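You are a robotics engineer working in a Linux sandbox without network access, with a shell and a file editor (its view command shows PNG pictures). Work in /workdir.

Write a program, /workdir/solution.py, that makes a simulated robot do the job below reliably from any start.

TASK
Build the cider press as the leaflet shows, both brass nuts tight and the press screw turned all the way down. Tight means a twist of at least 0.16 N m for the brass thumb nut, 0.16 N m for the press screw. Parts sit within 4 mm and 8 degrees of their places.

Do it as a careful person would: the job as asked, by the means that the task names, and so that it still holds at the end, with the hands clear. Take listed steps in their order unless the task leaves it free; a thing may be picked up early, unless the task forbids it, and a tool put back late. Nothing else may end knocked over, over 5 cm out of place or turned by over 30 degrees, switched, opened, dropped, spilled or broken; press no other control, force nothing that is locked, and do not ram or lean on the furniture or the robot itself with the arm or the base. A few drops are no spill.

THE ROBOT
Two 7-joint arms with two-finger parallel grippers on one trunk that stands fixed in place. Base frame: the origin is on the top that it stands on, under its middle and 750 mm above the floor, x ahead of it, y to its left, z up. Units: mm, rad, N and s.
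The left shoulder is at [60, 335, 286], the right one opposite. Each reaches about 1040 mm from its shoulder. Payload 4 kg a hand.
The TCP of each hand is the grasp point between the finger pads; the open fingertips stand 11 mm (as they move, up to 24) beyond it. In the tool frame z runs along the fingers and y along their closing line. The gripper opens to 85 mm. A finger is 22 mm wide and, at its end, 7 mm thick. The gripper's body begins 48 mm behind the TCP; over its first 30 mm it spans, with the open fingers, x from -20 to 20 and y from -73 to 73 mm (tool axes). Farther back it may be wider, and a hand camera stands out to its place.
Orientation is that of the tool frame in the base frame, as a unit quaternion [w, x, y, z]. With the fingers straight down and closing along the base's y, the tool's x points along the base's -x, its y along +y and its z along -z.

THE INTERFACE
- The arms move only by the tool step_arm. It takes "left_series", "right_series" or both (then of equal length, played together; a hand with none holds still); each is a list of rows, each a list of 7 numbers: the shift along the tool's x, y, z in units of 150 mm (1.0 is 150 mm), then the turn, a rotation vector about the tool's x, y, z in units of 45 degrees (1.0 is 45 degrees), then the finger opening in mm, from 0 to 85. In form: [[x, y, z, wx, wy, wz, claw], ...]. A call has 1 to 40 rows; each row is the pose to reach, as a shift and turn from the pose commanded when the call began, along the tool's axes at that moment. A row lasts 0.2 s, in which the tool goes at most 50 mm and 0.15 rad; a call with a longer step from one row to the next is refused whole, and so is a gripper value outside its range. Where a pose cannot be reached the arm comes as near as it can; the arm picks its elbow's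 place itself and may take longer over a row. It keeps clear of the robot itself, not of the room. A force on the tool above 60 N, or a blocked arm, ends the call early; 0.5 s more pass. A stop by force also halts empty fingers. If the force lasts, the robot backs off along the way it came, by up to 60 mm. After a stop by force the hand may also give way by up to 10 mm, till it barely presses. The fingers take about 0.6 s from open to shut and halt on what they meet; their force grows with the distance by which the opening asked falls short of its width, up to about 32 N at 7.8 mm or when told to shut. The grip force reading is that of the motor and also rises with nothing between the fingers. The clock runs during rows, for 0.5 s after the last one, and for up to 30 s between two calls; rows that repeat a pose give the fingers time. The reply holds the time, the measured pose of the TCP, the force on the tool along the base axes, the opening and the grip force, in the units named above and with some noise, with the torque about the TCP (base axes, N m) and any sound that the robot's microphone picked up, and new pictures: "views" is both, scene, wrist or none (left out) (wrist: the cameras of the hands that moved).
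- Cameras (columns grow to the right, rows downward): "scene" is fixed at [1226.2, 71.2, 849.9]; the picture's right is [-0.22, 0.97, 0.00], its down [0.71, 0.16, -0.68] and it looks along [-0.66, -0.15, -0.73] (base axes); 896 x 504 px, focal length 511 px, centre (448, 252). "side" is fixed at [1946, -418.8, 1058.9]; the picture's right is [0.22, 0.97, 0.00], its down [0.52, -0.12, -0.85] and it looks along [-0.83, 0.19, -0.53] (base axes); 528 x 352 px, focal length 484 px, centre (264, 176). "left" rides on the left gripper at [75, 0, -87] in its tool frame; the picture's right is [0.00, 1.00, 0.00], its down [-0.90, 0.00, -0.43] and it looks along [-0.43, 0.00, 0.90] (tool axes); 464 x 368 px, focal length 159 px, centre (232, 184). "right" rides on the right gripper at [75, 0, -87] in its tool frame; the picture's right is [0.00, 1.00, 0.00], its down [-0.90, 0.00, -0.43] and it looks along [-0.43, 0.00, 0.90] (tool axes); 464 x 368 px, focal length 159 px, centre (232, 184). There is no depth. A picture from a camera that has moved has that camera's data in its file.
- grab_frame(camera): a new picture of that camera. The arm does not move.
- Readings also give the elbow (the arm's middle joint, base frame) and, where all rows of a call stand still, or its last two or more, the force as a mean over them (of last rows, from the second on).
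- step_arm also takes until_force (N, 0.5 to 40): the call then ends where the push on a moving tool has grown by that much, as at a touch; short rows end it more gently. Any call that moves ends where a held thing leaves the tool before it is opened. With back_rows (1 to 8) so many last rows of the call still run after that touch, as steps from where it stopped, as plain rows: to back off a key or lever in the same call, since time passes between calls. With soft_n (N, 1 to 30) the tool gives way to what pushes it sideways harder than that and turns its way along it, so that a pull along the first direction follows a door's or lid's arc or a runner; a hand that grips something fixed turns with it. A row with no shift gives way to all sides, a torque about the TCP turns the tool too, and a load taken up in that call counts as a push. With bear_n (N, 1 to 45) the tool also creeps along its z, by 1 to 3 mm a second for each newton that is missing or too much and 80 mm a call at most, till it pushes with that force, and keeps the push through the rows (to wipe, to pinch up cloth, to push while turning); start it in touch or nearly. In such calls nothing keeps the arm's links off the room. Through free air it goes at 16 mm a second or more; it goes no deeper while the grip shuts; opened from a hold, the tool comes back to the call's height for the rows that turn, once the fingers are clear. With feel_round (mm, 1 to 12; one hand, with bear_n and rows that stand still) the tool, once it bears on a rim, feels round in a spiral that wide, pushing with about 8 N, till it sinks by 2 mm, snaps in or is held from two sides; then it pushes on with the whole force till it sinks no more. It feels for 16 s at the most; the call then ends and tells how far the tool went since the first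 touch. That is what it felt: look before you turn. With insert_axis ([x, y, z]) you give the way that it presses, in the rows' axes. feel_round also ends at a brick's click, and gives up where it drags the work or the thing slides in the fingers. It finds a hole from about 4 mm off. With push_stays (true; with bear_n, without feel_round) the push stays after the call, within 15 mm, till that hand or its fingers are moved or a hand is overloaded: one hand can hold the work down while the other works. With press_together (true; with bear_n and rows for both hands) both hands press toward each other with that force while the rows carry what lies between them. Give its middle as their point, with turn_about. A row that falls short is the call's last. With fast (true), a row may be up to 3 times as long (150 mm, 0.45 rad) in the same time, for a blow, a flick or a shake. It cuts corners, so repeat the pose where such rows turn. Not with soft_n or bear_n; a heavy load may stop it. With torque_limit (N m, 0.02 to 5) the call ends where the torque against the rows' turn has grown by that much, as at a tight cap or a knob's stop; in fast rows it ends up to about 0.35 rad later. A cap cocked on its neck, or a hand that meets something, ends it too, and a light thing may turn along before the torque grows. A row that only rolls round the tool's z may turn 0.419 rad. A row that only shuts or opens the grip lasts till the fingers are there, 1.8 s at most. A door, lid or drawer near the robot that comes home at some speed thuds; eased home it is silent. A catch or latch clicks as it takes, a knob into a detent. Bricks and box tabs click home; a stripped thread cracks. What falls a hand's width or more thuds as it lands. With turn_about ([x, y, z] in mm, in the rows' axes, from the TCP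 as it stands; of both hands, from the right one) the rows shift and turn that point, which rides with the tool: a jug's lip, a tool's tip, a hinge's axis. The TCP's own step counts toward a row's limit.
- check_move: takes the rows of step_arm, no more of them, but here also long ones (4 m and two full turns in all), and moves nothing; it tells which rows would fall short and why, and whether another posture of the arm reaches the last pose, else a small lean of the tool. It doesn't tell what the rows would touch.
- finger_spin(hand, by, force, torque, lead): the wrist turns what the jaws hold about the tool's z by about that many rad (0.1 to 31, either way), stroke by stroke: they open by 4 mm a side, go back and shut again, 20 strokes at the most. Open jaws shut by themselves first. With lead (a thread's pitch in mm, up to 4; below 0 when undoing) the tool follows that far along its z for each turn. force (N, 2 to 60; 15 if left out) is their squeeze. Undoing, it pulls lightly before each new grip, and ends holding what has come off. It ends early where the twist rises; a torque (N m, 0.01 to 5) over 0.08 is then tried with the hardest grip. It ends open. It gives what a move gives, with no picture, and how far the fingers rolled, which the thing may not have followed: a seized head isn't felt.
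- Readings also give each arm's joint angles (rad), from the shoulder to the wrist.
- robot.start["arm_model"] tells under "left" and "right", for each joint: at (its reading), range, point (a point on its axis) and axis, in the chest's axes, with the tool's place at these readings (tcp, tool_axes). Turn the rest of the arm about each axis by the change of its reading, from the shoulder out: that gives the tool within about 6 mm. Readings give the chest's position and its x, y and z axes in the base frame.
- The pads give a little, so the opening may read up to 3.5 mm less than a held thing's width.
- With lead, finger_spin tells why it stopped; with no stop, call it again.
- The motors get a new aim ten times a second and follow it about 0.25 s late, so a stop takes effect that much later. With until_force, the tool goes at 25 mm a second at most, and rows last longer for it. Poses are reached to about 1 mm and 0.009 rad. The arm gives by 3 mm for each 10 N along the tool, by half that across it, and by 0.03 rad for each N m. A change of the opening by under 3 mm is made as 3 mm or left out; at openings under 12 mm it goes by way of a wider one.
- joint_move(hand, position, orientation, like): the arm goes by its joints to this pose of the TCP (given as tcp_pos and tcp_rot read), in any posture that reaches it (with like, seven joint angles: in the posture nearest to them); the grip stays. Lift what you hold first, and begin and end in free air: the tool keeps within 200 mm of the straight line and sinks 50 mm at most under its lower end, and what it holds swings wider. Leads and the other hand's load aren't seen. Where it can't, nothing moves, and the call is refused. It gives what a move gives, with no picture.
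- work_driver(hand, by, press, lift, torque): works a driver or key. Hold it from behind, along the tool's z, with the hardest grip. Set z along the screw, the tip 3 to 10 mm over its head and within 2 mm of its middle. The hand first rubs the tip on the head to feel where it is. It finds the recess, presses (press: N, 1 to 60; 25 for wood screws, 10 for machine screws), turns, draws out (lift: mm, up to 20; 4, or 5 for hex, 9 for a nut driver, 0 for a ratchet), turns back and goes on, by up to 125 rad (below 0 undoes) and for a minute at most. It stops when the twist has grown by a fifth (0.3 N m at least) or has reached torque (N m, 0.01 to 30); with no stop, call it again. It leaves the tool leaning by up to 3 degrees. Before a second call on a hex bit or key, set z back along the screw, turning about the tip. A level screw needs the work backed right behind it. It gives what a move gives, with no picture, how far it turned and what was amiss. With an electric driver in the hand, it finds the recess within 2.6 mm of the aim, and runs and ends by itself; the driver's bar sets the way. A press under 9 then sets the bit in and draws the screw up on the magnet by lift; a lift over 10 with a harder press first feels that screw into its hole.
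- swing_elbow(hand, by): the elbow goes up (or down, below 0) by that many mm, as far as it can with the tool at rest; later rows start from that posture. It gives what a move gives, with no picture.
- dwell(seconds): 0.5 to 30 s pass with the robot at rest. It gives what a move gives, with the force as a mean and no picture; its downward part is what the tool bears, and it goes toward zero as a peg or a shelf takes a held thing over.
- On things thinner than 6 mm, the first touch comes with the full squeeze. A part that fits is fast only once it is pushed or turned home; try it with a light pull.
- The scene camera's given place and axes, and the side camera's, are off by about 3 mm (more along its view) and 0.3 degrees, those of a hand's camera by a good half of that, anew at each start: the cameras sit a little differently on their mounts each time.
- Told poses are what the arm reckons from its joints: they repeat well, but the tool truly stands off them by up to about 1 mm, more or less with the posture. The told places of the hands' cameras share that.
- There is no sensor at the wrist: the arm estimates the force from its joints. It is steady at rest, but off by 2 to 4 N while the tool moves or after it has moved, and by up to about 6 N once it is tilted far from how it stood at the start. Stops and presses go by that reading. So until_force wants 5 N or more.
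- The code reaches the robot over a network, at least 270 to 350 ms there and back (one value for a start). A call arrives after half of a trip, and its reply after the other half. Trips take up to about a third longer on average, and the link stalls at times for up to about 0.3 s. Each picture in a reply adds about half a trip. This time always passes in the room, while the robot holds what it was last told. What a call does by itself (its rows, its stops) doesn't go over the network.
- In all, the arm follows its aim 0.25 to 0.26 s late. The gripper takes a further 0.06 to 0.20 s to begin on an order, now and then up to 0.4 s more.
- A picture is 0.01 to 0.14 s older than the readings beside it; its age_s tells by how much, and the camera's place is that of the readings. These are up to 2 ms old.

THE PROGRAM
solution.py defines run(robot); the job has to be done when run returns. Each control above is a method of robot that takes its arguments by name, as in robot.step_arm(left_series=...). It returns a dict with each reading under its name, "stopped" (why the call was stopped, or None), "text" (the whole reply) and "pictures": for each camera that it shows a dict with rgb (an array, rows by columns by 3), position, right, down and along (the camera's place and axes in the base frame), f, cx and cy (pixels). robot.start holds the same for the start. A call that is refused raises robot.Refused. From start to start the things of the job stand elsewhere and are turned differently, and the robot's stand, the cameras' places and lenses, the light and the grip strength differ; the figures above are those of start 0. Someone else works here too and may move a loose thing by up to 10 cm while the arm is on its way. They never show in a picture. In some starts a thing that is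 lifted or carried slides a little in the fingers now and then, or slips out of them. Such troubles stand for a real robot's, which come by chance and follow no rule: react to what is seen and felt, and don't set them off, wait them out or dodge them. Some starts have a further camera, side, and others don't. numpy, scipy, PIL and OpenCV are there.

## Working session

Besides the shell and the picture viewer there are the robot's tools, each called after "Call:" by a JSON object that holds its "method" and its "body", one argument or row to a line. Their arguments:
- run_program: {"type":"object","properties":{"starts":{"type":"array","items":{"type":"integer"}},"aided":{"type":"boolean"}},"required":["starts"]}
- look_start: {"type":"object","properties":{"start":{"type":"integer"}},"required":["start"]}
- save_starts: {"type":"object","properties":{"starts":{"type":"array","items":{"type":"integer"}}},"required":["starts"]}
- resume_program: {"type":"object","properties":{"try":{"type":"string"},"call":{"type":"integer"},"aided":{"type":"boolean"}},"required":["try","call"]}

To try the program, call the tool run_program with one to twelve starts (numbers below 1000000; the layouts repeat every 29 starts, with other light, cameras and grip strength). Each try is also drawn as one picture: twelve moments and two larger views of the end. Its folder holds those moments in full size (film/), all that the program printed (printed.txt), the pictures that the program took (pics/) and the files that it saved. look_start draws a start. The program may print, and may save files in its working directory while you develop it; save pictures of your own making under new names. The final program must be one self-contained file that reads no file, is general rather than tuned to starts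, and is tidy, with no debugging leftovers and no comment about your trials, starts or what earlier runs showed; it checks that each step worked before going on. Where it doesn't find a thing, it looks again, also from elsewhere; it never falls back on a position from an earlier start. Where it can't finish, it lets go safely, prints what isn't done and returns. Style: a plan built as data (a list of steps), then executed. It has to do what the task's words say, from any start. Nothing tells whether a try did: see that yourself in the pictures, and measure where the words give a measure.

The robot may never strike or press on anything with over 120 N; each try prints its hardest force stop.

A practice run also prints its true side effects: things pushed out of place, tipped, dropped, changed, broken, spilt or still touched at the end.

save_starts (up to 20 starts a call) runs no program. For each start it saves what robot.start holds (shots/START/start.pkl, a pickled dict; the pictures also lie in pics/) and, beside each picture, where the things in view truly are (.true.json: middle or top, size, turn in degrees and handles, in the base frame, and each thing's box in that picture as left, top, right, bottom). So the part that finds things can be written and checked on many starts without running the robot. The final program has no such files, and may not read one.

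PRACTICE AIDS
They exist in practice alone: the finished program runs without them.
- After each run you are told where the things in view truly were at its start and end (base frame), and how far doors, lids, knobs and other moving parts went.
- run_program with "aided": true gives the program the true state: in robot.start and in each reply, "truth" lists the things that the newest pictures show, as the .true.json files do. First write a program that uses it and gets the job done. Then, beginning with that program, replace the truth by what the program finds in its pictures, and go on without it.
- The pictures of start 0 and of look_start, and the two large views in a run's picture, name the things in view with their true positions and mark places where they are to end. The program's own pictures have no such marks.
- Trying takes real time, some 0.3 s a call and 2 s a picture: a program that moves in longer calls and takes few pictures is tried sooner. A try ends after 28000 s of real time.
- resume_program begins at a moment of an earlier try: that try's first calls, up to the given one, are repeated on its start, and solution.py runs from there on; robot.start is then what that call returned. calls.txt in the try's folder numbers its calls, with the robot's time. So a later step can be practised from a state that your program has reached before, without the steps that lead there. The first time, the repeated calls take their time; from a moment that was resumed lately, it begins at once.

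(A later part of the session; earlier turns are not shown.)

```bash
cd /workdir && cat src/50_bench.py src/60_find.py src/65_grasp.py
```

```text
# ---------------------------------------------------------------- the bench

class Thing:
    def __init__(self, kind, pose):
        self.kind, self.pose = kind, pose

    @property
    def middle(self):
        return carry(self.pose, self.kind.bounds.middle)

    @property
    def core(self):
        return carry(self.pose, self.kind.core)

    @property
    def top(self):
        return np.r_[self.core[:2], carry(self.pose, self.kind.skin)[:, 2].max()]


class Bench:
    """What is known to stand where."""

    def __init__(self):
        self.press = None
        self.leaflet = None
        self.cloth = None
        self.loose = []
        self.seated = []

    def move_press(self, press):
        for thing in self.seated:
            thing.pose = press @ inverse(self.press) @ thing.pose
        self.press = press

    def obstacles(self):
        """Each thing with the doubt about its place. Until the leaflet is found, all behind the board is shut."""
        leaflet = self.leaflet or Thing(BACKDROP, self.press @ shift(0, BOARD.high[1] + 15, 0) @ LEAFLET_LEAN)
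        fixed = [Thing(BASE, self.press), Thing(RACK, self.press)] + self.seated
        loose = self.loose + [self.cloth] * bool(self.cloth)
        return [(thing, 0.0) for thing in fixed] + [(thing, 2.5) for thing in loose] + [(leaflet, 6.0)]

    def above_ground(self, points):
        """The distance of points from the table and the board."""
        return np.minimum(points[..., 2], BOARD.distance(carry(inverse(self.press), points)))

    def room(self, body, ignore=None, enough=20.0):
        """The least distance between the body's points and anything on the bench."""
        body = body[body[:, 2] - body[:, 3] < 300]
        return self.room_beside(body, ignore, np.min(self.above_ground(body[:, :3]) - body[:, 3], initial=enough))

    def room_beside(self, body, ignore, least):
        """The same as room, the ground left out."""
        points, keep = body[:, :3], body[:, 3]
        for thing, doubt in self.obstacles():
            radius = thing.kind.size + doubt + max(least, 0)
            near = np.square(points - thing.middle).sum(1) < np.square(radius + keep)
            if thing is not ignore and near.any():
                local = carry(inverse(thing.pose), points[near])
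                least = min(least, (distance_to(thing.kind.solids, local) - keep[near]).min() - doubt)
        return least

    def rack_place(self, kind, pose):
        """The pose squared up between the rack's rails, if it is that of a stave standing there; else None."""
        local = inverse(self.press) @ pose
        x, y, z = carry(local, kind.core)
        column = min(RACK_COLUMNS, key=lambda column: abs(column - x))
        if kind is STAVE and abs(x - column) < 7 and -110 < y < 70 and z > 45 and abs(local[2, 2]) > 0.95:
            return self.press @ shift(column, y, BOARD_TOP)
        return None

    def screens(self, ignore=None):
        """What may stand between a camera and a part."""
        return [thing for thing, _ in self.obstacles() if thing is not ignore and thing.kind is not BACKDROP]


# ---------------------------------------------------------------- finding

MAP_STEP = 3.5
FREE_PLAY = (3, 3, 2, 0.1, 0.1, 0.1)
LEVEL_PLAY = (3, 3, 1e-3, 1e-5, 1e-5, 0.1)
RACK_PLAY = (0.08, 0.5, 1e-3, 1e-5, 1e-5, 1e-3)
FAINT, CLEAR, SURE = 0.22, 0.35, 0.55
# The kinds that are searched for together, and the support from afar that spares them a closer look.
LOOK_ALIKES = {(HOOP,): CLEAR, (BEAM,): CLEAR, (PLUNGER,): CLEAR, (SCREW,): CLEAR, (NUT, CAP): SURE, (STAVE,): SURE}


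def plane_grid(xs, ys):
    return np.stack(np.meshgrid(xs, ys, [0.0], indexing="ij"), -1)[:, :, 0]


def colour_map(views, colour, points, screens=()):
    """How much each point has this colour, as a mean over the views that see it; near views count more."""
    flat = points.reshape(-1, 3)
    total, weight = np.zeros(len(flat)), np.full(len(flat), 0.1)
    for view in views:
        seen = np.flatnonzero(view.sees(flat, screens))
        sharpness = np.square(view.focal / np.linalg.norm(flat[seen] - view.eye, axis=1))
        total[seen] += sharpness * view.sample(colour, view.project(flat[seen]))
        weight[seen] += sharpness
    return (total / weight).reshape(points.shape[:-1]).astype(np.float32)


def footprint_match(values, points, band):
    """For each cell of the map, how much more the footprint of these points has the colour than its surround."""
    cells = np.round(points[:, :2] / MAP_STEP).astype(int)
    half = np.abs(cells).max() + band + 2
    inside = np.zeros((2 * half + 1,) * 2, bool)
    inside[tuple((cells + half).T)] = True
    inside = ndimage.binary_closing(inside, np.ones((3, 3)))
    around = ndimage.binary_dilation(inside, iterations=band + 1) & ~ndimage.binary_dilation(inside)
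    return cv2.filter2D(values, -1, inside / inside.sum() - around / around.sum())


def find_press(views):
    """The rough pose of the press, by the shape of its red tray; None if it is not seen."""
    grid = plane_grid(np.arange(60, 1000, MAP_STEP), np.arange(-520, 560, MAP_STEP))
    red = colour_map(views, "red", grid + 28 * Z)
    tray = skin_of(TRAY, 3)
    tray = tray[np.hypot(tray[:, 0], tray[:, 1]) > 48]
    best_match, best_pose = 0.4, None
    for yaw in all_round(120):
        match = footprint_match(red, carry(turn(Z * yaw), tray), 4)
        if match.max() > best_match:
            best_match, best_pose = match.max(), shift(grid.reshape(-1, 3)[match.argmax()]) @ turn(Z * yaw)
    return best_pose


def bench_grid(bench):
    return carry(bench.press, plane_grid(np.arange(-500, 580, MAP_STEP), np.arange(-250, 340, MAP_STEP)))


def peaks_of(match, count, least):
    """The cells of the highest separate peaks of the map."""
    cells = np.argwhere((match == ndimage.maximum_filter(match, 9)) & (match > least))
    return [tuple(cell) for cell in cells[np.argsort(-match[tuple(cells.T)])[:count]]]


def find_leaflet(views, bench):
    """The leaflet behind the board, first by the pale strip along its foot; None if it is not seen."""
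    grid = carry(bench.press, plane_grid(np.arange(-450, 450, MAP_STEP), np.arange(145, 380, MAP_STEP)))
    pale = colour_map(views, "pale", grid + 5 * Z, bench.screens())
    strip = LEAFLET.skin[LEAFLET.skin[:, 2] < 15]
    yaws = np.arange(-40, 41, 1.5) * DEG
    matches = np.array([footprint_match(pale, carry(turn(Z * yaw) @ LEAFLET_LEAN, strip), 3) for yaw in yaws])
    views = [view.coarser(carry(bench.press, 200 * Y), 4.0) for view in views]
    for k, row, column in peaks_of(matches, 8, 0.02):
        foot = shift(grid[row, column]) @ frame(bench.press[:3, :3]) @ turn(Z * yaws[k])
        fit = best_of(refine(LEAFLET, foot @ shift(along, -4, 0) @ LEAFLET_LEAN, views, (20, 8, 1, 0.02, 0.002, 0.05),
                             pivot=foot) for along in (-40, -20, 0, 20, 40))
        if fit.support > 0.58:
            return Thing(LEAFLET, fit.pose)
    return None


def find_cloth(views, bench):
    """The largest patch of warm colour off the board, if it is larger than any part; else None."""
    grid = bench_grid(bench)
    warm = colour_map(views, "warm", grid + 25 * Z, bench.screens()) > 0.4
    patches, _ = ndimage.label(ndimage.binary_opening(warm & (bench.above_ground(grid + 40 * Z) > 39), iterations=2))
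    cloth = patches == np.argmax(np.bincount(patches.ravel(), minlength=2)[1:]) + 1
    if cloth.sum() * MAP_STEP ** 2 < 13000:
        return None
    return Thing(Kind("cloth", None, [Round(22, (0, 55), at[:2]) for at in grid[::8, ::8][cloth[::8, ::8]]]), np.eye(4))


def likely_places(kind, views, bench, count):
    """The places where the pictures have most the colour and footprint of this kind, each with how well it matches."""
    grid = bench_grid(bench)
    maps, best = {}, np.zeros(grid.shape[:2])
    for attitude in kind.attitudes:
        height = min((17, 35, 58), key=lambda level: abs(carry(attitude, kind.core)[2] + 5 - level))
        if height not in maps:
            maps[height] = colour_map(views, kind.colour, grid + height * Z, bench.screens())
        bulk = carry(attitude, kind.skin)
        best = np.maximum(best, footprint_match(maps[height], bulk[np.abs(bulk[:, 2] + BOARD_TOP - height) < 25], 3))
    if bench.leaflet:
        across, behind, _ = np.moveaxis(carry(inverse(bench.leaflet.pose), grid), -1, 0)
        best[(behind > 0) & (np.abs(across) < 260)] = 0
    if bench.cloth and kind.colour == "warm":
        best[distance_to(bench.cloth.kind.solids, grid) < 25] = 0
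    return [(grid[cell], best[cell]) for cell in peaks_of(best, count, 0.12)]


def best_views(views, point, screens, count):
    """The sharpest views that have a free sight of what is round the point."""
    around = point + np.r_[np.eye(3), -np.eye(3)[:2]] * 12
    merits = [np.mean(view.sees(around, screens)) ** 2 / np.linalg.norm(view.eye - point) for view in views]
    return [views[k] for k in np.argsort(merits)[:-count - 1:-1] if merits[k] > 0]


def shift_scores(kind, pose, shifts, views, screens):
    """How well the part's edges show in the views, for each of these shifts of its pose."""
    total, count = np.zeros(len(shifts)), 10
    core = carry(pose, kind.core)
    for view in views:
        edges = outline(kind, pose, view, screens)
        track = view.project(carry(pose, edges.points))[:, None] + view.project(core + shifts) - view.project(core)
        total += edge_clarity(view, track, edges, kind.colour).sum(0)
        count += len(track)
    return total / count


def levelled(fit, bench):
    """The fit's pose set upright on the ground under it, if it is nearly so and there is room for that; else None."""
    kind = fit.kind
    core = carry(fit.pose, kind.core)
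    ground = core[2] - bench.above_ground(core)
    level = spot((*core[:2], BOARD_TOP * (ground > BOARD_TOP - 0.01)), heading(fit.pose[:3, 0]))
    near = angle_between(fit.pose[:3, 2], Z) < 12 * DEG and np.linalg.norm(carry(level, kind.core) - core) < 4
    return level if near and bench.above_ground(carry(level, kind.skin)).min() > -1 else None


def refit(kind, pose, views, bench, ignore):
    """The fit of a part that has not changed its height or tilt."""
    racked = bench.rack_place(kind, pose)
    if racked is None:
        return refine(kind, pose, views, LEVEL_PLAY, bench.screens(ignore))
    return refine(kind, racked, views, RACK_PLAY, bench.screens(ignore))


def is_still_there(thing, views, bench):
    """Whether the views bear out a known thing. Among the rack's many edges, a stave is told by its colour."""
    if bench.rack_place(thing.kind, thing.pose) is None:
        close = best_views(views, thing.top, bench.screens(thing), 4)
        return refit(thing.kind, thing.pose, close, bench, thing).support > FAINT
    line = carry(thing.pose, np.arange(45, 85, 4)[:, None] * Z)
    sides = [view for view in views if view.sees(line).all() and angle_between(view.eye - line[-1], Z) > 15 * DEG]
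    return not sides or np.mean([view.sample("warm", view.project(line)) for view in sides]) > 0.45


def colour_share(fit, views, screens):
    """How much of what the views should show of the part has its colour."""
    kind, values = fit.kind, [np.zeros(1)]
    for view in views:
        eye = carry(inverse(fit.pose), view.eye)
        points = carry(fit.pose, kind.skin[~hidden_by(kind.solids, kind.skin, eye, -0.2)])
        values.append(view.sample(kind.colour, view.project(points))[view.sees(points, screens)])
    return np.concatenate(values).mean()


def locate(kind, place, views, bench, ignore=None):
    """The best fit of a part whose core lies about over this place, in any way that it can lie there."""
    screens, place = bench.screens(ignore), place * (1, 1, 0)
    views = best_views(views, place + (BOARD_TOP + kind.bounds.high[2]) * Z, screens, 4)
    rough_views = [view.coarser(place + 20 * Z, 1.8) for view in views]
    spread = max(10, 0.4 * kind.size * (kind.colour == "warm"))
    ticks = spaced(-spread - 1.25, spread + 1.25, 2.5)
    shifts = np.concatenate([plane_grid(ticks, ticks).reshape(-1, 3) - drop * Z for drop in (0, BOARD_TOP)])
    trials = []
    for attitude in kind.attitudes:
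        pose = shift(place + BOARD_TOP * Z) @ frame(bench.press[:3, :3]) @ attitude
        lowest = carry(pose, kind.skin)
        lowest = lowest[np.argsort(lowest[:, 2])[:120:3]]
        scores = shift_scores(kind, pose, shifts, rough_views, screens)
        scores *= bench.above_ground(lowest + shifts[:, None]).min(1) > -3
        trials.append((scores.max(), shift(shifts[scores.argmax()]) @ pose))
    fits = [Fit(kind, trials[0][1], 0.0)]
    for _, pose in sorted(trials, key=lambda trial: -trial[0])[:6]:
        fit = refine(kind, pose, views, FREE_PLAY, screens)
        level = levelled(fit, bench)
        if level is not None:
            fit = refit(kind, level, views, bench, ignore)
        if bench.room(np.insert(carry(fit.pose, kind.skin), 3, 0, 1), ignore) > -5.5:
            fits.append(fit._replace(support=fit.support * ramp(colour_share(fit, views, screens), 0, 0.3)))
    return best_of(fits)


# ---------------------------------------------------------------- choosing a grasp

APPROACH, LET_GO_BY, AMPLE_ROOM = 45.0, 8.0, 3.5
GRASP_TILTS = np.array([0, 10, 20, 30, 40, 50, 60, 75, 90]) * DEG
MOST_LEAN = 60 * DEG
Transfer = namedtuple("Transfer", "arm grasp width opening goal")


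@functools.lru_cache
def grasps_of(kind):
    """Poses of the hand in the part's frame, the part's width there, and their costs."""
    grasps = []
    for hold, tilt in itertools.product(kind.holds, np.union1d(GRASP_TILTS, -GRASP_TILTS)):
        line = np.linspace(-hold.span, hold.span, 9)[:, None] * Z
        for share, aside in itertools.product((1, 0.7, 0.4), (0, 3, -3, 6, -6) if tilt else (0,)):
            tips = pointing_down(0) @ turn(Y * tilt) @ shift(aside, 0, share * hold.depth)
            across, _, beyond = carry(inverse(tips), line).T
            covered = ramp(np.minimum(11 - np.abs(across), -beyond), -1, 4).mean()
            pose = hold.pose @ tips @ shift(0, 0, -fingertip(hold.width))
            cost = hold.cost + 1.2 * (1 - covered) + 0.03 * abs(aside) + 0.5 * np.sqrt(abs(tilt))
            if covered > 0.5:
                grasps += [(twin @ pose, hold.width, cost) for twin in kind.twins]
    return tuple(map(np.array, zip(*grasps)))


def plan_transfer(thing, goals, bench, arms, most_lean=MOST_LEAN, rise=APPROACH):
    """The best arm (the first is favoured), grasp and goal to take the thing to one of the goals, coming
    down on it from this far up with the hand leaning no more than this; None if there is no way."""
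    grasps, widths, costs = grasps_of(thing.kind)
    corners = np.stack([np.stack([x + 0 * widths, y * (widths / 2 + PAD_THICKNESS), fingertip(widths)], -1)
                        for x, y in itertools.product((-11, 11), (-1, 1))], 1)
    usable = bench.above_ground(carry_each(thing.pose @ grasps, corners)).min(-1) > 0.8
    usable &= angle_between((goals[0] @ grasps)[:, :3, 2], -Z) < most_lean + 2 * DEG
    grasps, widths, costs, corners = grasps[usable], widths[usable], costs[usable], corners[usable]
    picks, places = thing.pose @ grasps, goals @ grasps[:, None]
    afloat = bench.above_ground(carry_each(places, corners[:, None])).min(-1) > 0.8
    ease = np.array([np.minimum(arm.ease(picks)[:, None], arm.ease(places)) for arm in arms])
    hopes = np.where(afloat & (ease > 0), np.sqrt(np.maximum(ease, 0)) - costs[:, None], -np.inf)
    hopes[1:] -= 0.1

    @functools.cache
    def room_to_pick(a, g):
        """The room that the hand has on its way in, and the opening that gives it most."""
        way = [picks[g] @ shift(0, 0, -back) for back in (0, 14, 28, APPROACH)]
        shut = bench.room(arms[a].body(way[:1], widths[g]), thing, AMPLE_ROOM)
        return max((shut if shut < 0 else bench.room(arms[a].body(way, opening), enough=shut), opening)
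                   for opening in widths[g] + (9, 14))

    @functools.cache
    def room_to_place(a, width, rounded_pose):
        pose = np.reshape(rounded_pose, (4, 4))
        room = bench.room(arms[a].body([pose, pose @ shift(0, 0, -20)], width + LET_GO_BY), thing, AMPLE_ROOM)
        way = [shift(0, 0, height) @ pose for height in np.arange(0, rise, 20)]
        return room if room < 0 else bench.room(arms[a].body(way, width), thing, room)

    def merit(hope, room):
        return hope + np.sqrt(room / AMPLE_ROOM) - 1 if room > 0.8 else -np.inf

    best, best_merit = None, -np.inf
    for a, g, k in zip(*np.unravel_index(np.argsort(-hopes, None), hopes.shape)):
        if hopes[a, g, k] <= best_merit + 0.05:
            break
        room, opening = room_to_pick(a, g)
        if merit(hopes[a, g, k], room) > best_merit:
            room = min(room, room_to_place(a, widths[g], tuple(places[g, k].round(3).ravel())))
            if merit(hopes[a, g, k], room) > best_merit:
                best, best_merit = Transfer(arms[a], grasps[g], widths[g], opening, goals[k]), merit(hopes[a, g, k], room)
    return best


def resting_places(thing, bench, arms):
    """Sets of places from which the thing is easier to take: first standing upright, then lying as it does now
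    with its top toward the nearer shoulder."""
    kind = thing.kind

    def freest(poses, above=-1.0):
        skin = kind.skin[kind.skin[:, 2] > above]
        merits = np.array([min(bench.room_beside(np.insert(carry(pose, skin), 3, 0, 1), thing, 60.0) / 60,
                               max(arm.ease(shift(pose[:3, 3]) @ pointing_down(yaw)) for arm in arms for yaw in all_round(4)))
                           for pose in poses])
        return [poses[k] for k in np.argsort(-merits, kind="stable")[:4] if merits[k] > 0.1]

    places = [bench.press @ shift(x, y, BOARD_TOP) for x in range(-330, 331, 30) for y in range(-85, 66, 25)]
    if kind is SCREW:
        upright = [bench.press @ shift(*STAND_PLACE, BOARD_TOP)]
    else:
        upright = freest([bench.press @ place for place in RACK_PLACES], 30) if kind is STAVE else freest(places)
    yield [pose @ turned for pose in upright for turned in kind.fits]
    lying = turn(-Z * heading(thing.pose[:3, 2])) @ frame(thing.pose[:3, :3]) @ shift(-kind.core)
    lying = shift(0, 0, -carry(lying, kind.skin)[:, 2].min()) @ lying
    ways = [min((arm.shoulder - place[:3, 3] for arm in arms), key=np.linalg.norm) for place in places]
    yield freest([spot(place[:3, 3], heading(way)) @ lying for place, way in zip(places, ways)])
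```

```bash
cd /workdir && cat src/70_work.py src/80_build.py
```

```text
# ---------------------------------------------------------------- getting about

CRUISE_HEIGHTS = (0, 140, 180, 220, 260, 300, 340, 380)
TALLEST_LOOSE = 100.0
CALIBRATION_TOUR = ((-60, 340, -100), (60, 230, -100), (0, 230, 0), (-40, 230, 100))
SURVEY_TOUR = ((-330, 60), (-320, -110), (-170, -130), (-130, 110), (50, -140), (110, 130), (230, -120), (300, 60),
               (410, -70))


def outlooks():
    """Attitudes of the hand, with a line of sight of its camera and what each costs."""
    leans = [(np.eye(4), 0.0)] + [(turn(circle(lean, azimuth)), 0.8 * lean)
                                  for lean in (20 * DEG, 40 * DEG) for azimuth in all_round(8)]
    sights = [(unit(np.array(sight)), cost) for sight, cost in
              (((-0.25, 0, 1), 0.0), ((-0.15, 0.5, 1), 0.15), ((-0.15, -0.5, 1), 0.15))]
    for (lean, lean_cost), yaw, (sight, sight_cost) in itertools.product(leans, all_round(12), sights):
        attitude = lean @ pointing_down(yaw)
        yield attitude, carry(attitude, sight), lean_cost + sight_cost


OUTLOOK_ATTITUDES, OUTLOOK_SIGHTS, OUTLOOK_COSTS = map(np.array, zip(*outlooks()))


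class Worker:
    """The robot at its bench: it moves the arms about and looks at things."""

    def __init__(self, robot):
        self.robot = robot
        self.arms = [Arm(robot, "left"), Arm(robot, "right")]
        self.bench = Bench()
        self.surveys = itertools.count()

    def use(self, arm):
        if arm is not self.arm:
            self.park()
            self.arm = arm

    def park(self):
        arm = self.arm
        if arm.is_tangled():
            with contextlib.suppress(Trouble):
                arm.move(arm.raised(arm.aim, arm.home[2, 3]))
            arm.untangle()
        self.travel(arm.home)
        arm.lift_elbow()

    def travel(self, goal):
        """Goes up, across at the lowest height that is clear, and down to the goal."""
        arm = self.arm

        def room(poses, floor=-np.inf):
            body = arm.body(poses, max(arm.width, arm.opening), arm.load)
            return min(self.bench.room(body), (body[:, 2] - floor).min() + 15)

        at_ends = min(room([arm.aim]), room([goal]), 12)
        for height in CRUISE_HEIGHTS:
            stops = [arm.raised(arm.aim, height), arm.raised(goal, height), goal]
            rising, across, whole = (arm.path(stops[:count], 35.0) for count in (1, 2, 3))
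            if room(across[len(rising) - 1:], TALLEST_LOOSE) > 18 and room(whole) > at_ends - 3:
                break
        arm.move(*stops)

    def look_at(self, target, distance, earlier=(), arms=None, ignore=None, through=False):
        """A new view of the target from about this distance, and from another side than the earlier ones."""
        options = []
        for arm, stretch in itertools.product(arms or self.arms, (1, 1.25, 1.6, 2.2)):
            eyes = target - stretch * distance * OUTLOOK_SIGHTS
            poses = OUTLOOK_ATTITUDES.copy()
            poses[:, :3, 3] = eyes - poses[:, :3, :3] @ CAMERA_PLACE
            ease = arm.ease(poses)
            merit = ease - OUTLOOK_COSTS - np.log(stretch) - 0.15 * (arm is not self.arm)
            merit -= 0.03 * np.abs(arm.posture(poses).roll - arm.posture(arm.aim).roll)
            for view in earlier:
                merit -= ramp(angle_between(eyes - target, view.eye - target), 40 * DEG, 0)
            options += [(merit[k], arm, poses[k], eyes[k]) for k in np.flatnonzero(ease > 0.1)]
        for _, arm, pose, eye in sorted(options, key=lambda option: -option[0]):
            if ((through or in_sight(target[None], eye, self.bench.screens(ignore))[0])
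                    and self.bench.room(arm.body([pose], arm.opening, arm.load)) > 14):
                self.use(arm)
                self.travel(pose)
                return arm.look()
        raise NoOutlook("there is no clear place to look from")

    def room_views(self):
        cameras = [name for name in self.robot.start["pictures"] if name in ("scene", "side")]
        return [View(self.robot.grab_frame(camera=name)["pictures"][name]) for name in cameras]

    def close_views(self, target, distance, ignore=None):
        views = [self.look_at(target, distance, ignore=ignore)]
        return views + [self.look_at(target, distance, views, [self.arm], ignore)]

    def calibrate(self, arm):
        """Looks at the sieve from several sides, to learn the press's pose and how the camera sits on the hand."""
        self.use(arm)
        bench, views = self.bench, []
        outward = heading(bench.press[:3, 3] - arm.shoulder)
        for aside, height, yaw in CALIBRATION_TOUR:
            eye = shift(carry(bench.press, height * Z)) @ pointing_down(outward + yaw * DEG) @ shift(aside * Y)
            pose = eye @ shift(-CAMERA_PLACE)
            while bench.room(arm.body([pose], arm.opening)) < 18:
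                pose = shift(0, 0, 10) @ pose
            self.travel(pose)
            views.append(arm.look())
            if len(views) == 1:
                bench.press, _ = fit_sieve(views, bench.press, arm.mount, 16)
        bench.press, arm.mount = fit_sieve(views, bench.press, arm.mount, 6, 1)
        for view in views:
            view.pose = view.told @ arm.mount
        return views

    def get_bearings(self):
        """Finds the press, takes both hands out of the way and calibrates their cameras. Gives the views taken."""
        hands = {arm.side: (arm.pose, arm.width) for arm in self.arms}
        views = [View(picture, hand=hands.get(name)) for name, picture in self.robot.start["pictures"].items()]
        self.bench.press = find_press(views)
        for self.arm in self.arms:
            self.arm.opening = 24.0
            self.park()
        views = [view for arm in self.arms for view in self.calibrate(arm)]
        self.bench.loose = [Thing(STAVE, self.bench.press @ place) for place in RACK_PLACES]
        return views

    def search(self, kinds, count, views, far_views):
        """Adds up to so many things of these kinds to the loose ones. Doubtful places get a closer look."""
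        bench, doubtful = self.bench, []
        enough = len(bench.loose) + count
        for place, match in likely_places(kinds[0], views + far_views, bench, count + 4):
            if len(bench.loose) < enough:
                fit = best_of(locate(kind, place, views, bench) for kind in kinds)
                if fit.support > LOOK_ALIKES[kinds]:
                    bench.loose.append(Thing(fit.kind, fit.pose))
                else:
                    doubtful.append((fit.support + match, carry(fit.pose, fit.kind.core) if fit.support > FAINT else place))
        for _, place in sorted(doubtful, key=lambda pair: -pair[0]):
            if len(bench.loose) < enough:
                with contextlib.suppress(NoOutlook):
                    close = self.close_views(np.r_[place[:2], BOARD_TOP + kinds[0].bounds.middle[2]], 170 + kinds[0].size / 2)
                    fit = best_of(locate(kind, place, close, bench) for kind in kinds)
                    if fit.support > CLEAR:
                        bench.loose.append(Thing(fit.kind, fit.pose))

    def survey(self, wanted, earlier=()):
        """Looks all over the bench, checks the known loose things and searches for the missing ones."""
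        bench, views = self.bench, list(earlier)
        aside = circle(25, 2.4 * next(self.surveys))
        for place in SURVEY_TOUR:
            views.append(self.look_at(carry(bench.press, aside + (*place, 45)), 260, through=True))
        far_views = self.room_views()
        bench.leaflet = bench.leaflet or find_leaflet(views + far_views, bench)
        bench.cloth = None
        bench.cloth = find_cloth(views + far_views, bench)
        bench.loose = [thing for thing in bench.loose if is_still_there(thing, views, bench)]
        for kinds in LOOK_ALIKES:
            missing = sum(kind in kinds for kind in wanted) - sum(thing.kind in kinds for thing in bench.loose)
            if missing > 0:
                self.search(kinds, missing, views, far_views)


# ---------------------------------------------------------------- building

HOVER = 10.0
TRIES = 4
PECKS = np.r_[circle(1.1, all_round(6)[[0, 3, 1, 4, 2, 5]]), circle(2.3, all_round(10))]

# Seat is the part's pose in the press, and guide the thing that it is sighted against. The other numbers are heights
# over the seat: where the way in begins, where the hand lets go, and how much higher it may come to a stop.
Place = namedtuple("Place", "title kind seat guide mouth let_go slack most_lean", defaults=(0.0, 5.0, MOST_LEAN))
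# Seat is the part's pose when it is all the way down, and travel how far the thread takes it.
Tighten = namedtuple("Tighten", "title kind seat travel pitch torque")


class Builder(Worker):
    """Carries out the steps of a plan."""

    def __init__(self, robot, plan):
        super().__init__(robot)
        self.to_do = list(plan)

    @property
    def wanted(self):
        return [step.kind for step in self.to_do if isinstance(step, Place)]

    @property
    def ready_arms(self):
        return sorted(self.arms, key=lambda arm: arm is not self.arm)

    def examine(self, kind):
        """A loose thing of this kind. Unless the rack holds it in place, it is looked at closely from two sides."""
        bench = self.bench
        kinds = next(kinds for kinds in LOOK_ALIKES if kind in kinds)
        for thing in sorted((thing for thing in bench.loose if thing.kind in kinds), key=lambda thing: thing.kind is not kind):
            if bench.rack_place(thing.kind, thing.pose) is not None:
                return thing
            views = self.close_views(thing.core, 120 + kind.size / 2, thing)
            fit = best_of(locate(other, thing.core, views, bench, thing) for other in kinds)
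            if fit.support < CLEAR:
                bench.loose.remove(thing)
                raise Trouble(f"the {thing.kind.name} is no longer where it was")
            thing.kind, thing.pose = fit.kind, fit.pose
            if fit.kind is kind:
                return thing
        raise Trouble(f"no {kind.name} was found")

    def take_hold(self, thing, transfer):
        """Comes up to the thing, makes sure that it is still there, and shuts the fingers on it."""
        self.use(transfer.arm)
        arm = self.arm
        arm.opening = transfer.opening
        self.travel(thing.pose @ transfer.grasp @ shift(0, 0, -APPROACH))
        if self.bench.rack_place(thing.kind, thing.pose) is None:
            fit = refit(thing.kind, thing.pose, [arm.look()], self.bench, thing)
            if fit.support < FAINT:
                raise Trouble(f"the {thing.kind.name} is no longer where it was")
            thing.pose = fit.pose
        hand = thing.pose @ transfer.grasp
        arm.creep(hand @ shift(0, 0, 10 - APPROACH), hand)
        arm.grip(0)
        if not -4 < arm.width - transfer.width < (7 if thing.kind is SCREW else 3):
            arm.grip(transfer.opening)
            raise Trouble(f"the fingers did not shut on the {thing.kind.name} as they should")

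    def pick_up(self, thing, transfer):
        try:
            self.take_hold(thing, transfer)
        finally:
            self.bench.loose.remove(thing)
        arm = self.arm
        off = untwist(inverse(arm.pose) @ thing.pose @ transfer.grasp) * (1, 0, 1, 0, 1, 0)
        arm.load = Load(thing.kind, twist(off) @ inverse(transfer.grasp), arm.width, thing.pose)
        arm.creep(shift(0, 0, APPROACH) @ arm.aim)

    def see_load(self, view):
        """Finds how the part now sits in the fingers."""
        arm, load = self.arm, self.arm.load
        pads = arm.pose @ shift(0, 0, fingertip(load.width) - 8)
        play = (1.5, 0.3, 1e-2, 1e-3, 0.02, 0.03 if load.kind is BEAM else 1e-3)
        fit = refine(load.kind, arm.pose @ load.pose, [view], play, pivot=pads)
        if fit.support > FAINT:
            arm.load = load._replace(pose=inverse(arm.pose) @ fit.pose)

    def see_guide(self, kind, view):
        """How far what the part goes onto stands from where it was taken to be."""
        bench, arm = self.bench, self.arm
        if kind is BASE:
            sighted = fit_sieve([view], bench.press, arm.mount, 5)
            return sighted[0] @ inverse(bench.press) if sighted else np.eye(4)
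        guide = next(thing for thing in bench.seated if thing.kind is kind)
        screens = bench.screens(guide) + [Thing(arm.load.kind, arm.pose @ arm.load.pose)]
        fit = refine(kind, guide.pose, [view], LEVEL_PLAY, screens)
        return fit.pose @ inverse(guide.pose) if fit.support > FAINT else np.eye(4)

    def work_in(self, goal, low_enough):
        """Lowers the part to its goal; where it meets a rim, tries a little to each side. Tells whether it got there."""
        arm = self.arm
        hand = goal @ inverse(arm.load.pose)
        offset, lowest = np.zeros(3), np.inf
        arm.creep(shift(0, 0, arm.aim[2, 3] - hand[2, 3] - 3) @ hand)
        while True:
            arm.feel(shift(offset - 5 * Z) @ hand)
            height = arm.pose[2, 3] - hand[2, 3]
            if height < low_enough:
                return True
            if height < lowest - 2.5:
                lowest, offsets = height, iter(offset + PECKS)
            backed_off = shift(offset + (height + 4) * Z) @ hand
            offset = next(offsets, None)
            if offset is None:
                return False
            arm.move(backed_off, shift(offset + (height + 4) * Z) @ hand, stride=4.0)

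    def let_go(self):
        arm = self.arm
        width, arm.load = arm.load.width, None
        arm.grip(width + LET_GO_BY)
        arm.creep(arm.aim @ shift(0, 0, -APPROACH))

    def set_down(self, goal):
        """Puts the part down on the bench."""
        arm, kind = self.arm, self.arm.load.kind
        self.travel(shift(0, 0, APPROACH) @ goal @ inverse(arm.load.pose))
        self.see_load(arm.look())
        self.work_in(goal, 10.0)
        self.let_go()
        self.bench.loose.insert(0, Thing(kind, goal))

    def see_seated(self, thing, views, rises=(0,)):
        """The best fit of a part on its seat or this far above it, however it is turned."""
        screens = self.bench.screens(thing)
        spins = (0, 20 * DEG, -20 * DEG) if thing.kind is SCREW else (0,)
        play = (1.5, 1.5, 1e-3 if len(views) == 1 else 2, 0.01, 0.01, 0.1)
        return best_of(refine(thing.kind, shift(0, 0, rise) @ thing.pose @ turn(Z * spin), views, play, screens)
                       for rise in rises for spin in spins)

    def is_seated(self, thing):
        """Whether the pictures show the part on its seat: from where the hand is, else from two more sides."""
        def agrees(fit):
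            return fit.support > CLEAR and np.linalg.norm(carry(fit.pose, thing.kind.core) - thing.core) < 3

        views = [self.arm.look()]
        if agrees(self.see_seated(thing, views)):
            return True
        for _ in range(2):
            views.append(self.look_at(carry(thing.pose, thing.kind.bounds.high * Z), 150, views, ignore=thing))
        return agrees(self.see_seated(thing, views, np.arange(0, 25, 4)))

    def place(self, step):
        """Fetches a part, by way of a resting place if it lies awkwardly, and puts it on its seat."""
        bench = self.bench
        for _ in range(4):
            thing = self.examine(step.kind)
            goals = shift(0, 0, step.let_go) @ bench.press @ step.seat @ step.kind.fits
            transfer = plan_transfer(thing, goals, bench, self.ready_arms, step.most_lean, step.mouth - step.let_go + HOVER)
            if transfer:
                break
            rests = (np.array(poses) for poses in resting_places(thing, bench, self.arms) if poses)
            transfer = next(filter(None, (plan_transfer(thing, poses, bench, self.ready_arms) for poses in rests)), None)
            if not transfer:
                raise Trouble(f"there is no way to take the {step.kind.name}")
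            self.pick_up(thing, transfer)
            self.set_down(transfer.goal)
        else:
            raise Trouble(f"the {step.kind.name} could not be stood upright")
        self.pick_up(thing, transfer)
        arm = self.arm
        self.travel(shift(0, 0, step.mouth - step.let_go + HOVER) @ transfer.goal @ inverse(arm.load.pose))
        view = arm.look()
        self.see_load(view)
        goal = self.see_guide(step.guide, view) @ transfer.goal
        if not self.work_in(goal, step.slack):
            raise Trouble(f"the {step.kind.name} does not go in")
        self.let_go()
        thing.pose = shift(0, 0, -step.let_go) @ goal
        bench.seated.append(thing)
        if not self.is_seated(thing):
            bench.seated.remove(thing)
            raise Trouble(f"the {step.kind.name} is not on its seat")

    def tighten(self, step):
        """Turns a part down its thread until it resists with the torque asked."""
        bench = self.bench
        seat = bench.press @ step.seat
        thing = min((thing for thing in bench.seated if thing.kind is step.kind),
                    key=lambda thing: np.linalg.norm(thing.pose[:3, 3] - seat[:3, 3]))
        transfer = plan_transfer(thing, thing.pose[None], bench, self.ready_arms, 0.0)
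        if not transfer:
            raise Trouble(f"there is no way to take the {step.kind.name}")
        self.take_hold(thing, transfer)
        arm = self.arm
        arm.feel(shift(0, 0, -4) @ arm.aim, 6)
        start = arm.pose[2, 3]
        while True:
            arm.follow(self.robot.finger_spin(hand=arm.side, by=31, force=15, torque=step.torque, lead=step.pitch))
            if arm.reply["stopped"] or start - arm.pose[2, 3] > step.travel + 5:
                break
        outcome, arm.opening = arm.reply["stopped"], arm.width
        arm.creep(shift(0, 0, APPROACH) @ arm.aim)
        if "torque" not in (outcome or ""):
            raise Trouble(f"the {step.kind.name} did not get tight")
        thing.pose = shift(0, 0, seat[2, 3] - thing.pose[2, 3]) @ thing.pose
        if not self.is_seated(thing):
            raise Trouble(f"the {step.kind.name} is not all the way down")

    def recover(self):
        """Backs out, and puts down what the hand holds where it came from."""
        arm = self.arm
        with contextlib.suppress(Trouble):
            arm.play(arm.path([arm.raised(arm.aim, arm.aim[2, 3] + APPROACH)], 8.0), until_force=25)
        if arm.is_tangled():
            self.park()
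        if arm.load:
            self.set_down(arm.load.origin)

    def carry_out(self, step):
        """Tries a step several times, looking round anew in between. Tells whether it was done."""
        for attempt in range(TRIES):
            try:
                if attempt:
                    self.recover()
                    self.survey(self.wanted)
                (self.place if isinstance(step, Place) else self.tighten)(step)
                return True
            except (Trouble, self.robot.Refused) as trouble:
                print(f"{step.title}: {trouble}")
        return False

    def build(self):
        self.survey(self.wanted, self.get_bearings())
        while self.to_do and self.carry_out(self.to_do[0]):
            self.to_do.pop(0)
        for action in [self.recover] * bool(self.to_do) + [self.park]:
            with contextlib.suppress(Trouble, self.robot.Refused):
                action()


def make_plan():
    """The leaflet's steps. The slots beside the posts come first, while the hand has most room there."""
    plan = [Place(f"set stave {number}", STAVE, turn(Z * SLOT_ANGLES[slot]) @ shift(SLOT_RADIUS, 0, SLOT_FLOOR), BASE, 88)
            for number, slot in enumerate((0, 11, 5, 6, 1, 2, 3, 4, 7, 8, 9, 10), 1)]
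    plan += [Place("put the hoop over the posts", HOOP, shift(0, 0, HOOP_SEAT), BASE, POST_TOP - HOOP_SEAT, 20, 1.0),
             Place("put the plunger in", PLUNGER, shift(0, 0, SIEVE_TOP), BASE, 73),
             Place("put the cap on the plunger", CAP, shift(0, 0, 120), PLUNGER, 10, slack=4),
             Place("put the beam on the posts", BEAM, shift(0, 0, BEAM_SEAT), HOOP, POST_TOP - BEAM_SEAT)]
    for number, post in enumerate(POST_PLACES, 1):
        plan += [Place(f"put nut {number} on its post", NUT, shift(*post, 174), BEAM, 7, slack=3, most_lean=0.0),
                 Tighten(f"tighten nut {number}", NUT, shift(*post, 165), 9, 1.25, 0.3)]
    return plan + [Place("put the screw into the beam", SCREW, shift(0, 0, 146), BEAM, 23),
                   Tighten("turn the screw down", SCREW, shift(0, 0, 137), 9, 1.5, 0.3)]


def run(robot):
    builder = Builder(robot, make_plan())
    builder.build()
    print("Not done: " + "; ".join(step.title for step in builder.to_do) if builder.to_do else "The press is built.")
```

```bash
cd /workdir && cat src/dev_common.py src/dev_trace.py build.sh; cat tmp/dv.py tmp/tv.py tmp/t_plan.py tmp/t_s2.py; ls runs; ls runs/021*; df -h /workdir | tail -1
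```

```text
import pickle, time
np.set_printoptions(precision=2, suppress=True, linewidth=200)
LOG = open("log.txt", "w", buffering=1)
import builtins, traceback
def log(*a): builtins.print(*a, file=LOG)
VF = open("views.pkl", "wb")
def keep(tag, v, **k):
    pickle.dump(dict(tag=tag, told=v.told, pose=v.pose, rgb=v.rgb, hand=v.hand, f=v.focal, **k), VF); VF.flush(); return v
def dump():
    import resource
    r = resource.getrusage(resource.RUSAGE_SELF); log("cpu %.0fs mem %.0f MB" % (r.ru_utime + r.ru_stime, r.ru_maxrss / 1024))
cv2.setNumThreads(1)
READINGS = ("time_s", "left_", "right_", "chest ")
class Proxy:
    def __init__(self, robot, first=0):
        self.r, self.n, self.Refused = robot, first, robot.Refused
        self.start = dict(robot.start)
        self.truth = self.start.get("truth")
    def __getattr__(self, name):
        def call(**k):
            out = getattr(self.r, name)(**k)
            self.n += 1
            if out.get("pictures"): self.truth = out.get("truth")
            extra = [l for l in out["text"].split("\n") if l and not l.startswith(READINGS) and "joints allow" not in l and "stops so far" not in l and "changed by as much" not in l and l != "taken" and "push on" not in l]
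            if extra: log("   #%d %s t=%s" % (self.n, name, out.get("time_s")), " | ".join(extra)[:420])
            return out
        return call
def rel(press, pose): return untwist(inverse(press) @ pose) * [1,1,1,1/DEG,1/DEG,1/DEG]
T0 = time.time()
CUR = {}
def desc(kind, pose):
    B = CUR["b"].bench
    c = carry(inverse(B.press) @ pose, kind.core); ax = (inverse(B.press) @ pose)[:3]
    return "%s(%.1f,%.1f,%.1f t%.0f a%.0f y%.1f)" % (kind.name, *c, np.arccos(np.clip(ax[2, 2], -1, 1)) / DEG, heading(ax[:, 2]) / DEG, heading(ax[:, 0]) / DEG)
def state():
    b = CUR["b"]; B = b.bench; L = b.arm.load
    ts = lambda l: [(t.kind.name, t.pose.copy()) for t in l]
    return dict(press=B.press, loose=ts(B.loose), seated=ts(B.seated), leaflet=B.leaflet.pose if B.leaflet else None, side=b.arm.side,
                load=(L.kind.name, L.pose, L.width, L.origin) if L else None, step=b.to_do[0].title if b.to_do else "", call=b.robot.n, truth=b.robot.truth,
                mounts=[a.mount for a in b.arms], left=len(b.to_do))
def wrap(owner, name, after=None, before=None):
    get, put = (owner.__getitem__, owner.__setitem__) if isinstance(owner, dict) else (lambda n: getattr(owner, n), lambda n, f: setattr(owner, n, f))
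    old = get(name)
    def new(*a, **k):
        pre = before(*a, **k) if before else None
        t = time.time()
        out = old(*a, **k)
        if after: after(out, pre, time.time() - t, *a, **k)
        return out
    put(name, new)
import sys
G = globals()
def caller():
    f = sys._getframe(2)
    while f.f_code.co_name in ("new", "<lambda>", "<genexpr>", "<listcomp>", "look_at", "on_refine", "look", "best_of", "refit", "close_views", "on_locate", "on_share", "is_still_there"): f = f.f_back
    return f.f_code.co_name
wrap(Arm, "look", lambda v, p, t, arm: keep(caller(), v, **state()))
wrap(Worker, "room_views", lambda vs, p, t, w: [keep("room", v, **state()) for v in vs])
wrap(Worker, "calibrate", lambda o, p, t, w, A: log("FIT", A.side, untwist(w.bench.press) * [1,1,1,1,1,1000], untwist(A.mount) * [1,1,1,1000,1000,1000]))
def on_survey(o, p, t, w, *a):
    B = w.bench
    log("STOCK %.0fs" % t, sum(x.kind is STAVE for x in B.loose), " ".join(desc(x.kind, x.pose) for x in B.loose if B.rack_place(x.kind, x.pose) is None), "leaflet", bool(B.leaflet), "cloth", bool(B.cloth))
wrap(Worker, "survey", on_survey)
SHARE = {}
def on_share(o, p, t, fit, *a): SHARE[fit.pose.tobytes()] = o
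wrap(G, "colour_share", on_share)
def on_locate(f, p, t, kind, place, views, *a, **k):
    log("  locate", caller(), len(views), desc(kind, f.pose), "%.2f col %.2f %.1fs" % (f.support, SHARE.get(f.pose.tobytes(), 0), t))
wrap(G, "locate", on_locate)
def on_refine(f, p, t, kind, pose, views, *a, **k):
    c = caller()
    if c in ("take_hold", "see_load", "see_guide", "see_seated"):
        fr = CUR["b"].arm.pose if c in ("take_hold", "see_load") else CUR["b"].bench.press
        d = carry(f.pose, kind.core) - carry(pose, kind.core); r = untwist(f.pose @ inverse(pose))[3:] / DEG
        log("  %s %s sup %.2f d" % (c, kind.name, f.support), fr[:3, :3].T @ d, fr[:3, :3].T @ r, len(views))
wrap(G, "refine", on_refine)
def on_sieve(o, p, t, views, press, *a):
    if caller() == "see_guide": log("  sieve", rel(press, o[0])[[0, 1, 5]] if o else None)
wrap(G, "fit_sieve", on_sieve)
def on_plan(tr, p, t, thing, goals, *a, **k):
    if not tr: return log("  plan none %.1fs" % t, len(goals))
    pk, pl = thing.pose @ tr.grasp, tr.goal @ tr.grasp
    tip = carry(tr.grasp, (0, 0, fingertip(tr.width)))
    log("  plan %s w%.0f tip" % (tr.arm.side, tr.width), tip, "lean %.0f/%.0f" % (angle_between(pk[:3, 2], -Z) / DEG, angle_between(pl[:3, 2], -Z) / DEG), "ease %.2f/%.2f" % (tr.arm.ease(pk), tr.arm.ease(pl)), "->", desc(thing.kind, tr.goal), "%.1fs" % t)
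wrap(G, "plan_transfer", on_plan)
wrap(Builder, "take_hold", lambda o, p, t, b, *a: log("  width %.1f" % b.arm.width))
def on_feel(o, p, t, arm, stop, *a):
    log("  feel", "touch" if o else "free", rel(CUR["b"].bench.press, arm.pose @ arm.load.pose if arm.load else arm.pose)[:3], "left %.1f" % (arm.pose[2, 3] - stop[2, 3]), "F", arm.reply[arm.side + "_force"])
wrap(Arm, "feel", on_feel)
def on_follow(o, p, t, arm, reply, wanted=None):
    if wanted is not None:
        e = untwist(inverse(wanted) @ arm.pose)
        if np.abs(e[:3]).max() > 1.5 or np.abs(e[3:]).max() > .02: log("    off", e[:3], e[3:] * 1000, arm.joints)
wrap(Arm, "follow", on_follow)
for name in ("place", "tighten"):
    wrap(Builder, name, before=lambda b, step: log("== %s  #%d %.0fs" % (step.title, b.robot.n, time.time() - T0)))
_print = print
def print(*a): _print(*a); log("!!", *a)
def run(robot):
    robot = Proxy(robot)
    b = CUR["b"] = Builder(robot, make_plan())
    try:
        trial(b)
        print("Not done: " + "; ".join(step.title for step in b.to_do[:2]) if b.to_do else "The press is built.")
    except Exception as e:
        log(traceback.format_exc()); _print("CRASH", repr(e)[:200])
    finally:
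        log("END #%d %.0fs" % (robot.n, time.time() - T0)); dump()
def trial(b): b.build()
#!/bin/bash
cd /workdir; cat src/[1-9][0-9]_*.py $(for f in "$@"; do echo src/dev_$f.py; done) > solution.py; python -c "import ast;ast.parse(open('solution.py').read())"
import os,sys,pickle,json,time,glob; sys.path.insert(0,'/workdir/tmp')
for _f in sorted(glob.glob('/workdir/src/[1-9][0-9]_*.py')): exec(compile(open(_f).read(),_f,'exec'))
from ut import load, sheet
from PIL import Image, ImageDraw
np.set_printoptions(precision=2,suppress=True,linewidth=200)
def mk(d):
    t=d['told']; h,w=d['rgb'].shape[:2]
    v=View(dict(right=t[:3,0],down=t[:3,1],along=t[:3,2],position=t[:3,3],f=d['f'],cx=w/2,cy=h/2,rgb=d['rgb']),hand=d['hand']); v.pose=d['pose']; v.tag=d.get('tag'); v.d=d; return v
def overlay(view,items,centre=None,half=None,size=300,screens=(),layer=None):
    # items: list of (kind,pose)
    pts=[view.project(carry(p,outline(s,p,view,screens).points)) for s,p in items]
    allp=np.concatenate(pts) if pts else np.zeros((0,2))
    if centre is None: c=(allp.min(0)+allp.max(0))/2 if len(allp) else view.middle
    else: c=view.project(centre)
    if half is None: half=max(20,np.ptp(allp,axis=0).max()*.62) if len(allp) else 100
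    k=size/2/half
    M=np.array([[k,0,size/2-k*c[0]],[0,k,size/2-k*c[1]]])
    src=view.rgb.astype('f4') if layer is None else np.dstack([view.layer(layer)*255]*3)
    im=np.clip(cv2.warpAffine(src,M,(size,size),flags=cv2.INTER_CUBIC),0,255).astype('u1')
    for i,P in enumerate(pts):
        for q in P*k+M[:,2]: cv2.circle(im,(int(q[0]*16),int(q[1]*16)),14,[(0,255,255),(255,0,255),(0,255,0),(0,80,255)][i%4],-1,cv2.LINE_AA,4)
    return im
def views_of(run):
    d=f'/workdir/runs/{run}'
    f=open((d if os.path.isdir(d) else sorted(glob.glob(d+'*'))[0])+'/views.pkl','rb'); out=[]
    while True:
        try: x=pickle.load(f)
        except Exception: break
        out+=x if isinstance(x,list) else [x]
    return [mk(v) for v in out]
def survey(run):
    V=views_of(run)
    B=Bench(); B.press=[v for v in V if 'press' in v.d][0].d['press']
    return B,[v for v in V if v.tag in('call','calr','sur')],[v for v in V if v.tag=='room'],V[0].d.get('truth')
RUNS=[r.split('/')[-1] for r in sorted(glob.glob('/workdir/runs/01[67]_*'))]
def desc(B,f):
    c=carry(inverse(B.press)@f.pose,f.kind.core); ax=(inverse(B.press)@f.pose)[:3]
    return "%s(%.1f,%.1f,%.1f t%.0f a%.0f y%.1f)"%(f.kind.name,*c,np.arccos(np.clip(ax[2,2],-1,1))/DEG,heading(ax[:,2])/DEG,heading(ax[:,0])/DEG)
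# usage: tv.py RUN TAGREGEX STEPREGEX [half] : shows traced views with the believed things drawn
from dv import *
import re
KINDS={k.name:k for k in (STAVE,HOOP,PLUNGER,CAP,BEAM,NUT,SCREW)}
def bench_of(v):
    d=v.d; B=Bench(); B.press=d['press']
    B.loose=[Thing(KINDS[n],p) for n,p in d['loose']]; B.seated=[Thing(KINDS[n],p) for n,p in d['seated']]
    B.leaflet=Thing(LEAFLET,d['leaflet']) if d['leaflet'] is not None else None
    return B
def pick(run,tag,step):
    return [v for v in views_of(run) if re.search(tag,v.tag) and re.search(step,v.d['step'])]
if __name__=='__main__':
    V=pick(*sys.argv[1:4]); ims=[]
    for v in V:
        im=np.clip(v.rgb,0,255).astype('u1')
        ims.append(Image.fromarray(im))
    cols=2 if len(ims)<=4 else 3 if len(ims)<=9 else 4 if len(ims)<=16 else 6
    w=1480//cols
    sheet([i.resize((w,int(i.height*w/i.width)),Image.LANCZOS) for i in ims],cols,'/workdir/tmp/a.png',["%s %s #%d"%(v.tag,v.d['step'][-12:],v.d['call']) for v in V])
from tv import *
class Rob: pass
r=Rob(); r.start=pickle.load(open('/workdir/shots/0/start.pkl','rb'))
arms=[Arm(r,'right'),Arm(r,'left')]
plan=make_plan()
def stock(run):
    d=pickle.load(open(f'/workdir/tmp/stock_{run}.pkl','rb')); B=Bench(); B.press=d['press']; B.leaflet=Thing(LEAFLET,d['leaflet'])
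    if d['cloth']: B.cloth=Thing(Kind("cloth", None, [Round(72, (0, 55), at[:2]) for at in d['cloth']]), np.eye(4))
    B.loose=[Thing(KINDS[n],p) for n,p in d['loose']]; return B
for run in RUNS[int(sys.argv[1]):int(sys.argv[2])]:
    B=stock(run); print(run)
    for step in plan:
        if not isinstance(step,Place): continue
        th=[x for x in B.loose if x.kind is step.kind]
        if not th: print('  missing',step.title); continue
        th=th[0]
        for rep in range(3):
            if not re.search(sys.argv[3],step.title): break
            t=time.time()
            goals=shift(0,0,step.let_go)@B.press@step.seat@step.kind.fits
            tr=plan_transfer(th,goals,B,arms,step.most_lean,step.mouth-step.let_go+HOVER); final=bool(tr)
            if not tr: tr=next(filter(None,(plan_transfer(th,np.array(g),B,arms) for g in resting_places(th,B,arms) if g)),None)
            if not tr: print('  NONE',desc(B,th),'%.1fs'%(time.time()-t)); break
            pk,pl=th.pose@tr.grasp,tr.goal@tr.grasp
            print('  ',desc(B,th),tr.arm.side[0],tr.width,tr.opening-tr.width,carry(tr.grasp,(0,0,fingertip(tr.width))).round(1),"lean %.0f/%.0f"%(angle_between(pk[:3,2],-Z)/DEG,angle_between(pl[:3,2],-Z)/DEG),"ease %.2f/%.2f"%(tr.arm.ease(pk),tr.arm.ease(pl)),'' if final else '-> rest','%.1fs'%(time.time()-t))
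            arms.sort(key=lambda a:a is not tr.arm)
            th.pose=tr.goal
            if final: break
        B.loose.remove(th); th.pose=B.press@step.seat; B.seated.append(th)
from tv import *
for run in RUNS[int(sys.argv[1]):int(sys.argv[2])]:
    B,vs,room,T=survey(run); t=time.time()
    B.loose=[Thing(STAVE,B.press@p) for p in RACK_PLACES]
    B.leaflet=find_leaflet(vs+room,B); B.cloth=find_cloth(vs+room,B); out=[]
    for kinds,n in zip(LOOK_ALIKES,(1,1,1,1,3)):
        e=len(B.loose)+n
        for place,m in likely_places(kinds[0],vs+room,B,n+2):
            if len(B.loose)>=e: break
            f=best_of(locate(k,place,vs,B) for k in kinds)
            sc=B.screens(); c=colour_share(f,best_views(vs,place+(9+f.kind.bounds.high[2])*Z,sc,4),sc)
            out.append("%s m%.2f s%.2f c%.2f"%(f.kind.name if f.support>SURE else desc(B,f),m,f.support,c))
            if f.support>SURE: B.loose.append(Thing(f.kind,f.pose))
    print(run,B.cloth and len(B.cloth.kind.solids),'%.0fs'%(time.time()-t),' | '.join(out))
007_start0
008_start0
009_start0
010_start0
011_start0
012_start0
013_start0
014_start1
014_start10
014_start2
014_start3
014_start4
014_start5
014_start7
014_start8
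015_start10
015_start4
016_start10
017_start29
017_start33
017_start35
017_start38
017_start41
017_start42
017_start46
017_start48
017_start52
017_start55
019_start7
020_start0
020_start2
020_start4
020_start7
021_start0
021_start1
021_start2
021_start4
021_start7
runs/021_start0:
calls.txt
film
film.png
log.txt
pics
printed.txt
solution.py
views.pkl

runs/021_start1:
calls.txt
film
film.png
log.txt
pics
printed.txt
solution.py
views.pkl

runs/021_start2:
calls.txt
film
film.png
log.txt
pics
printed.txt
solution.py
views.pkl

runs/021_start4:
calls.txt
film
film.png
log.txt
pics
printed.txt
solution.py
views.pkl

runs/021_start7:
calls.txt
film
film.png
log.txt
pics
printed.txt
solution.py
views.pkl
/dev/vda        252G  3.1G   79G   4% /
```

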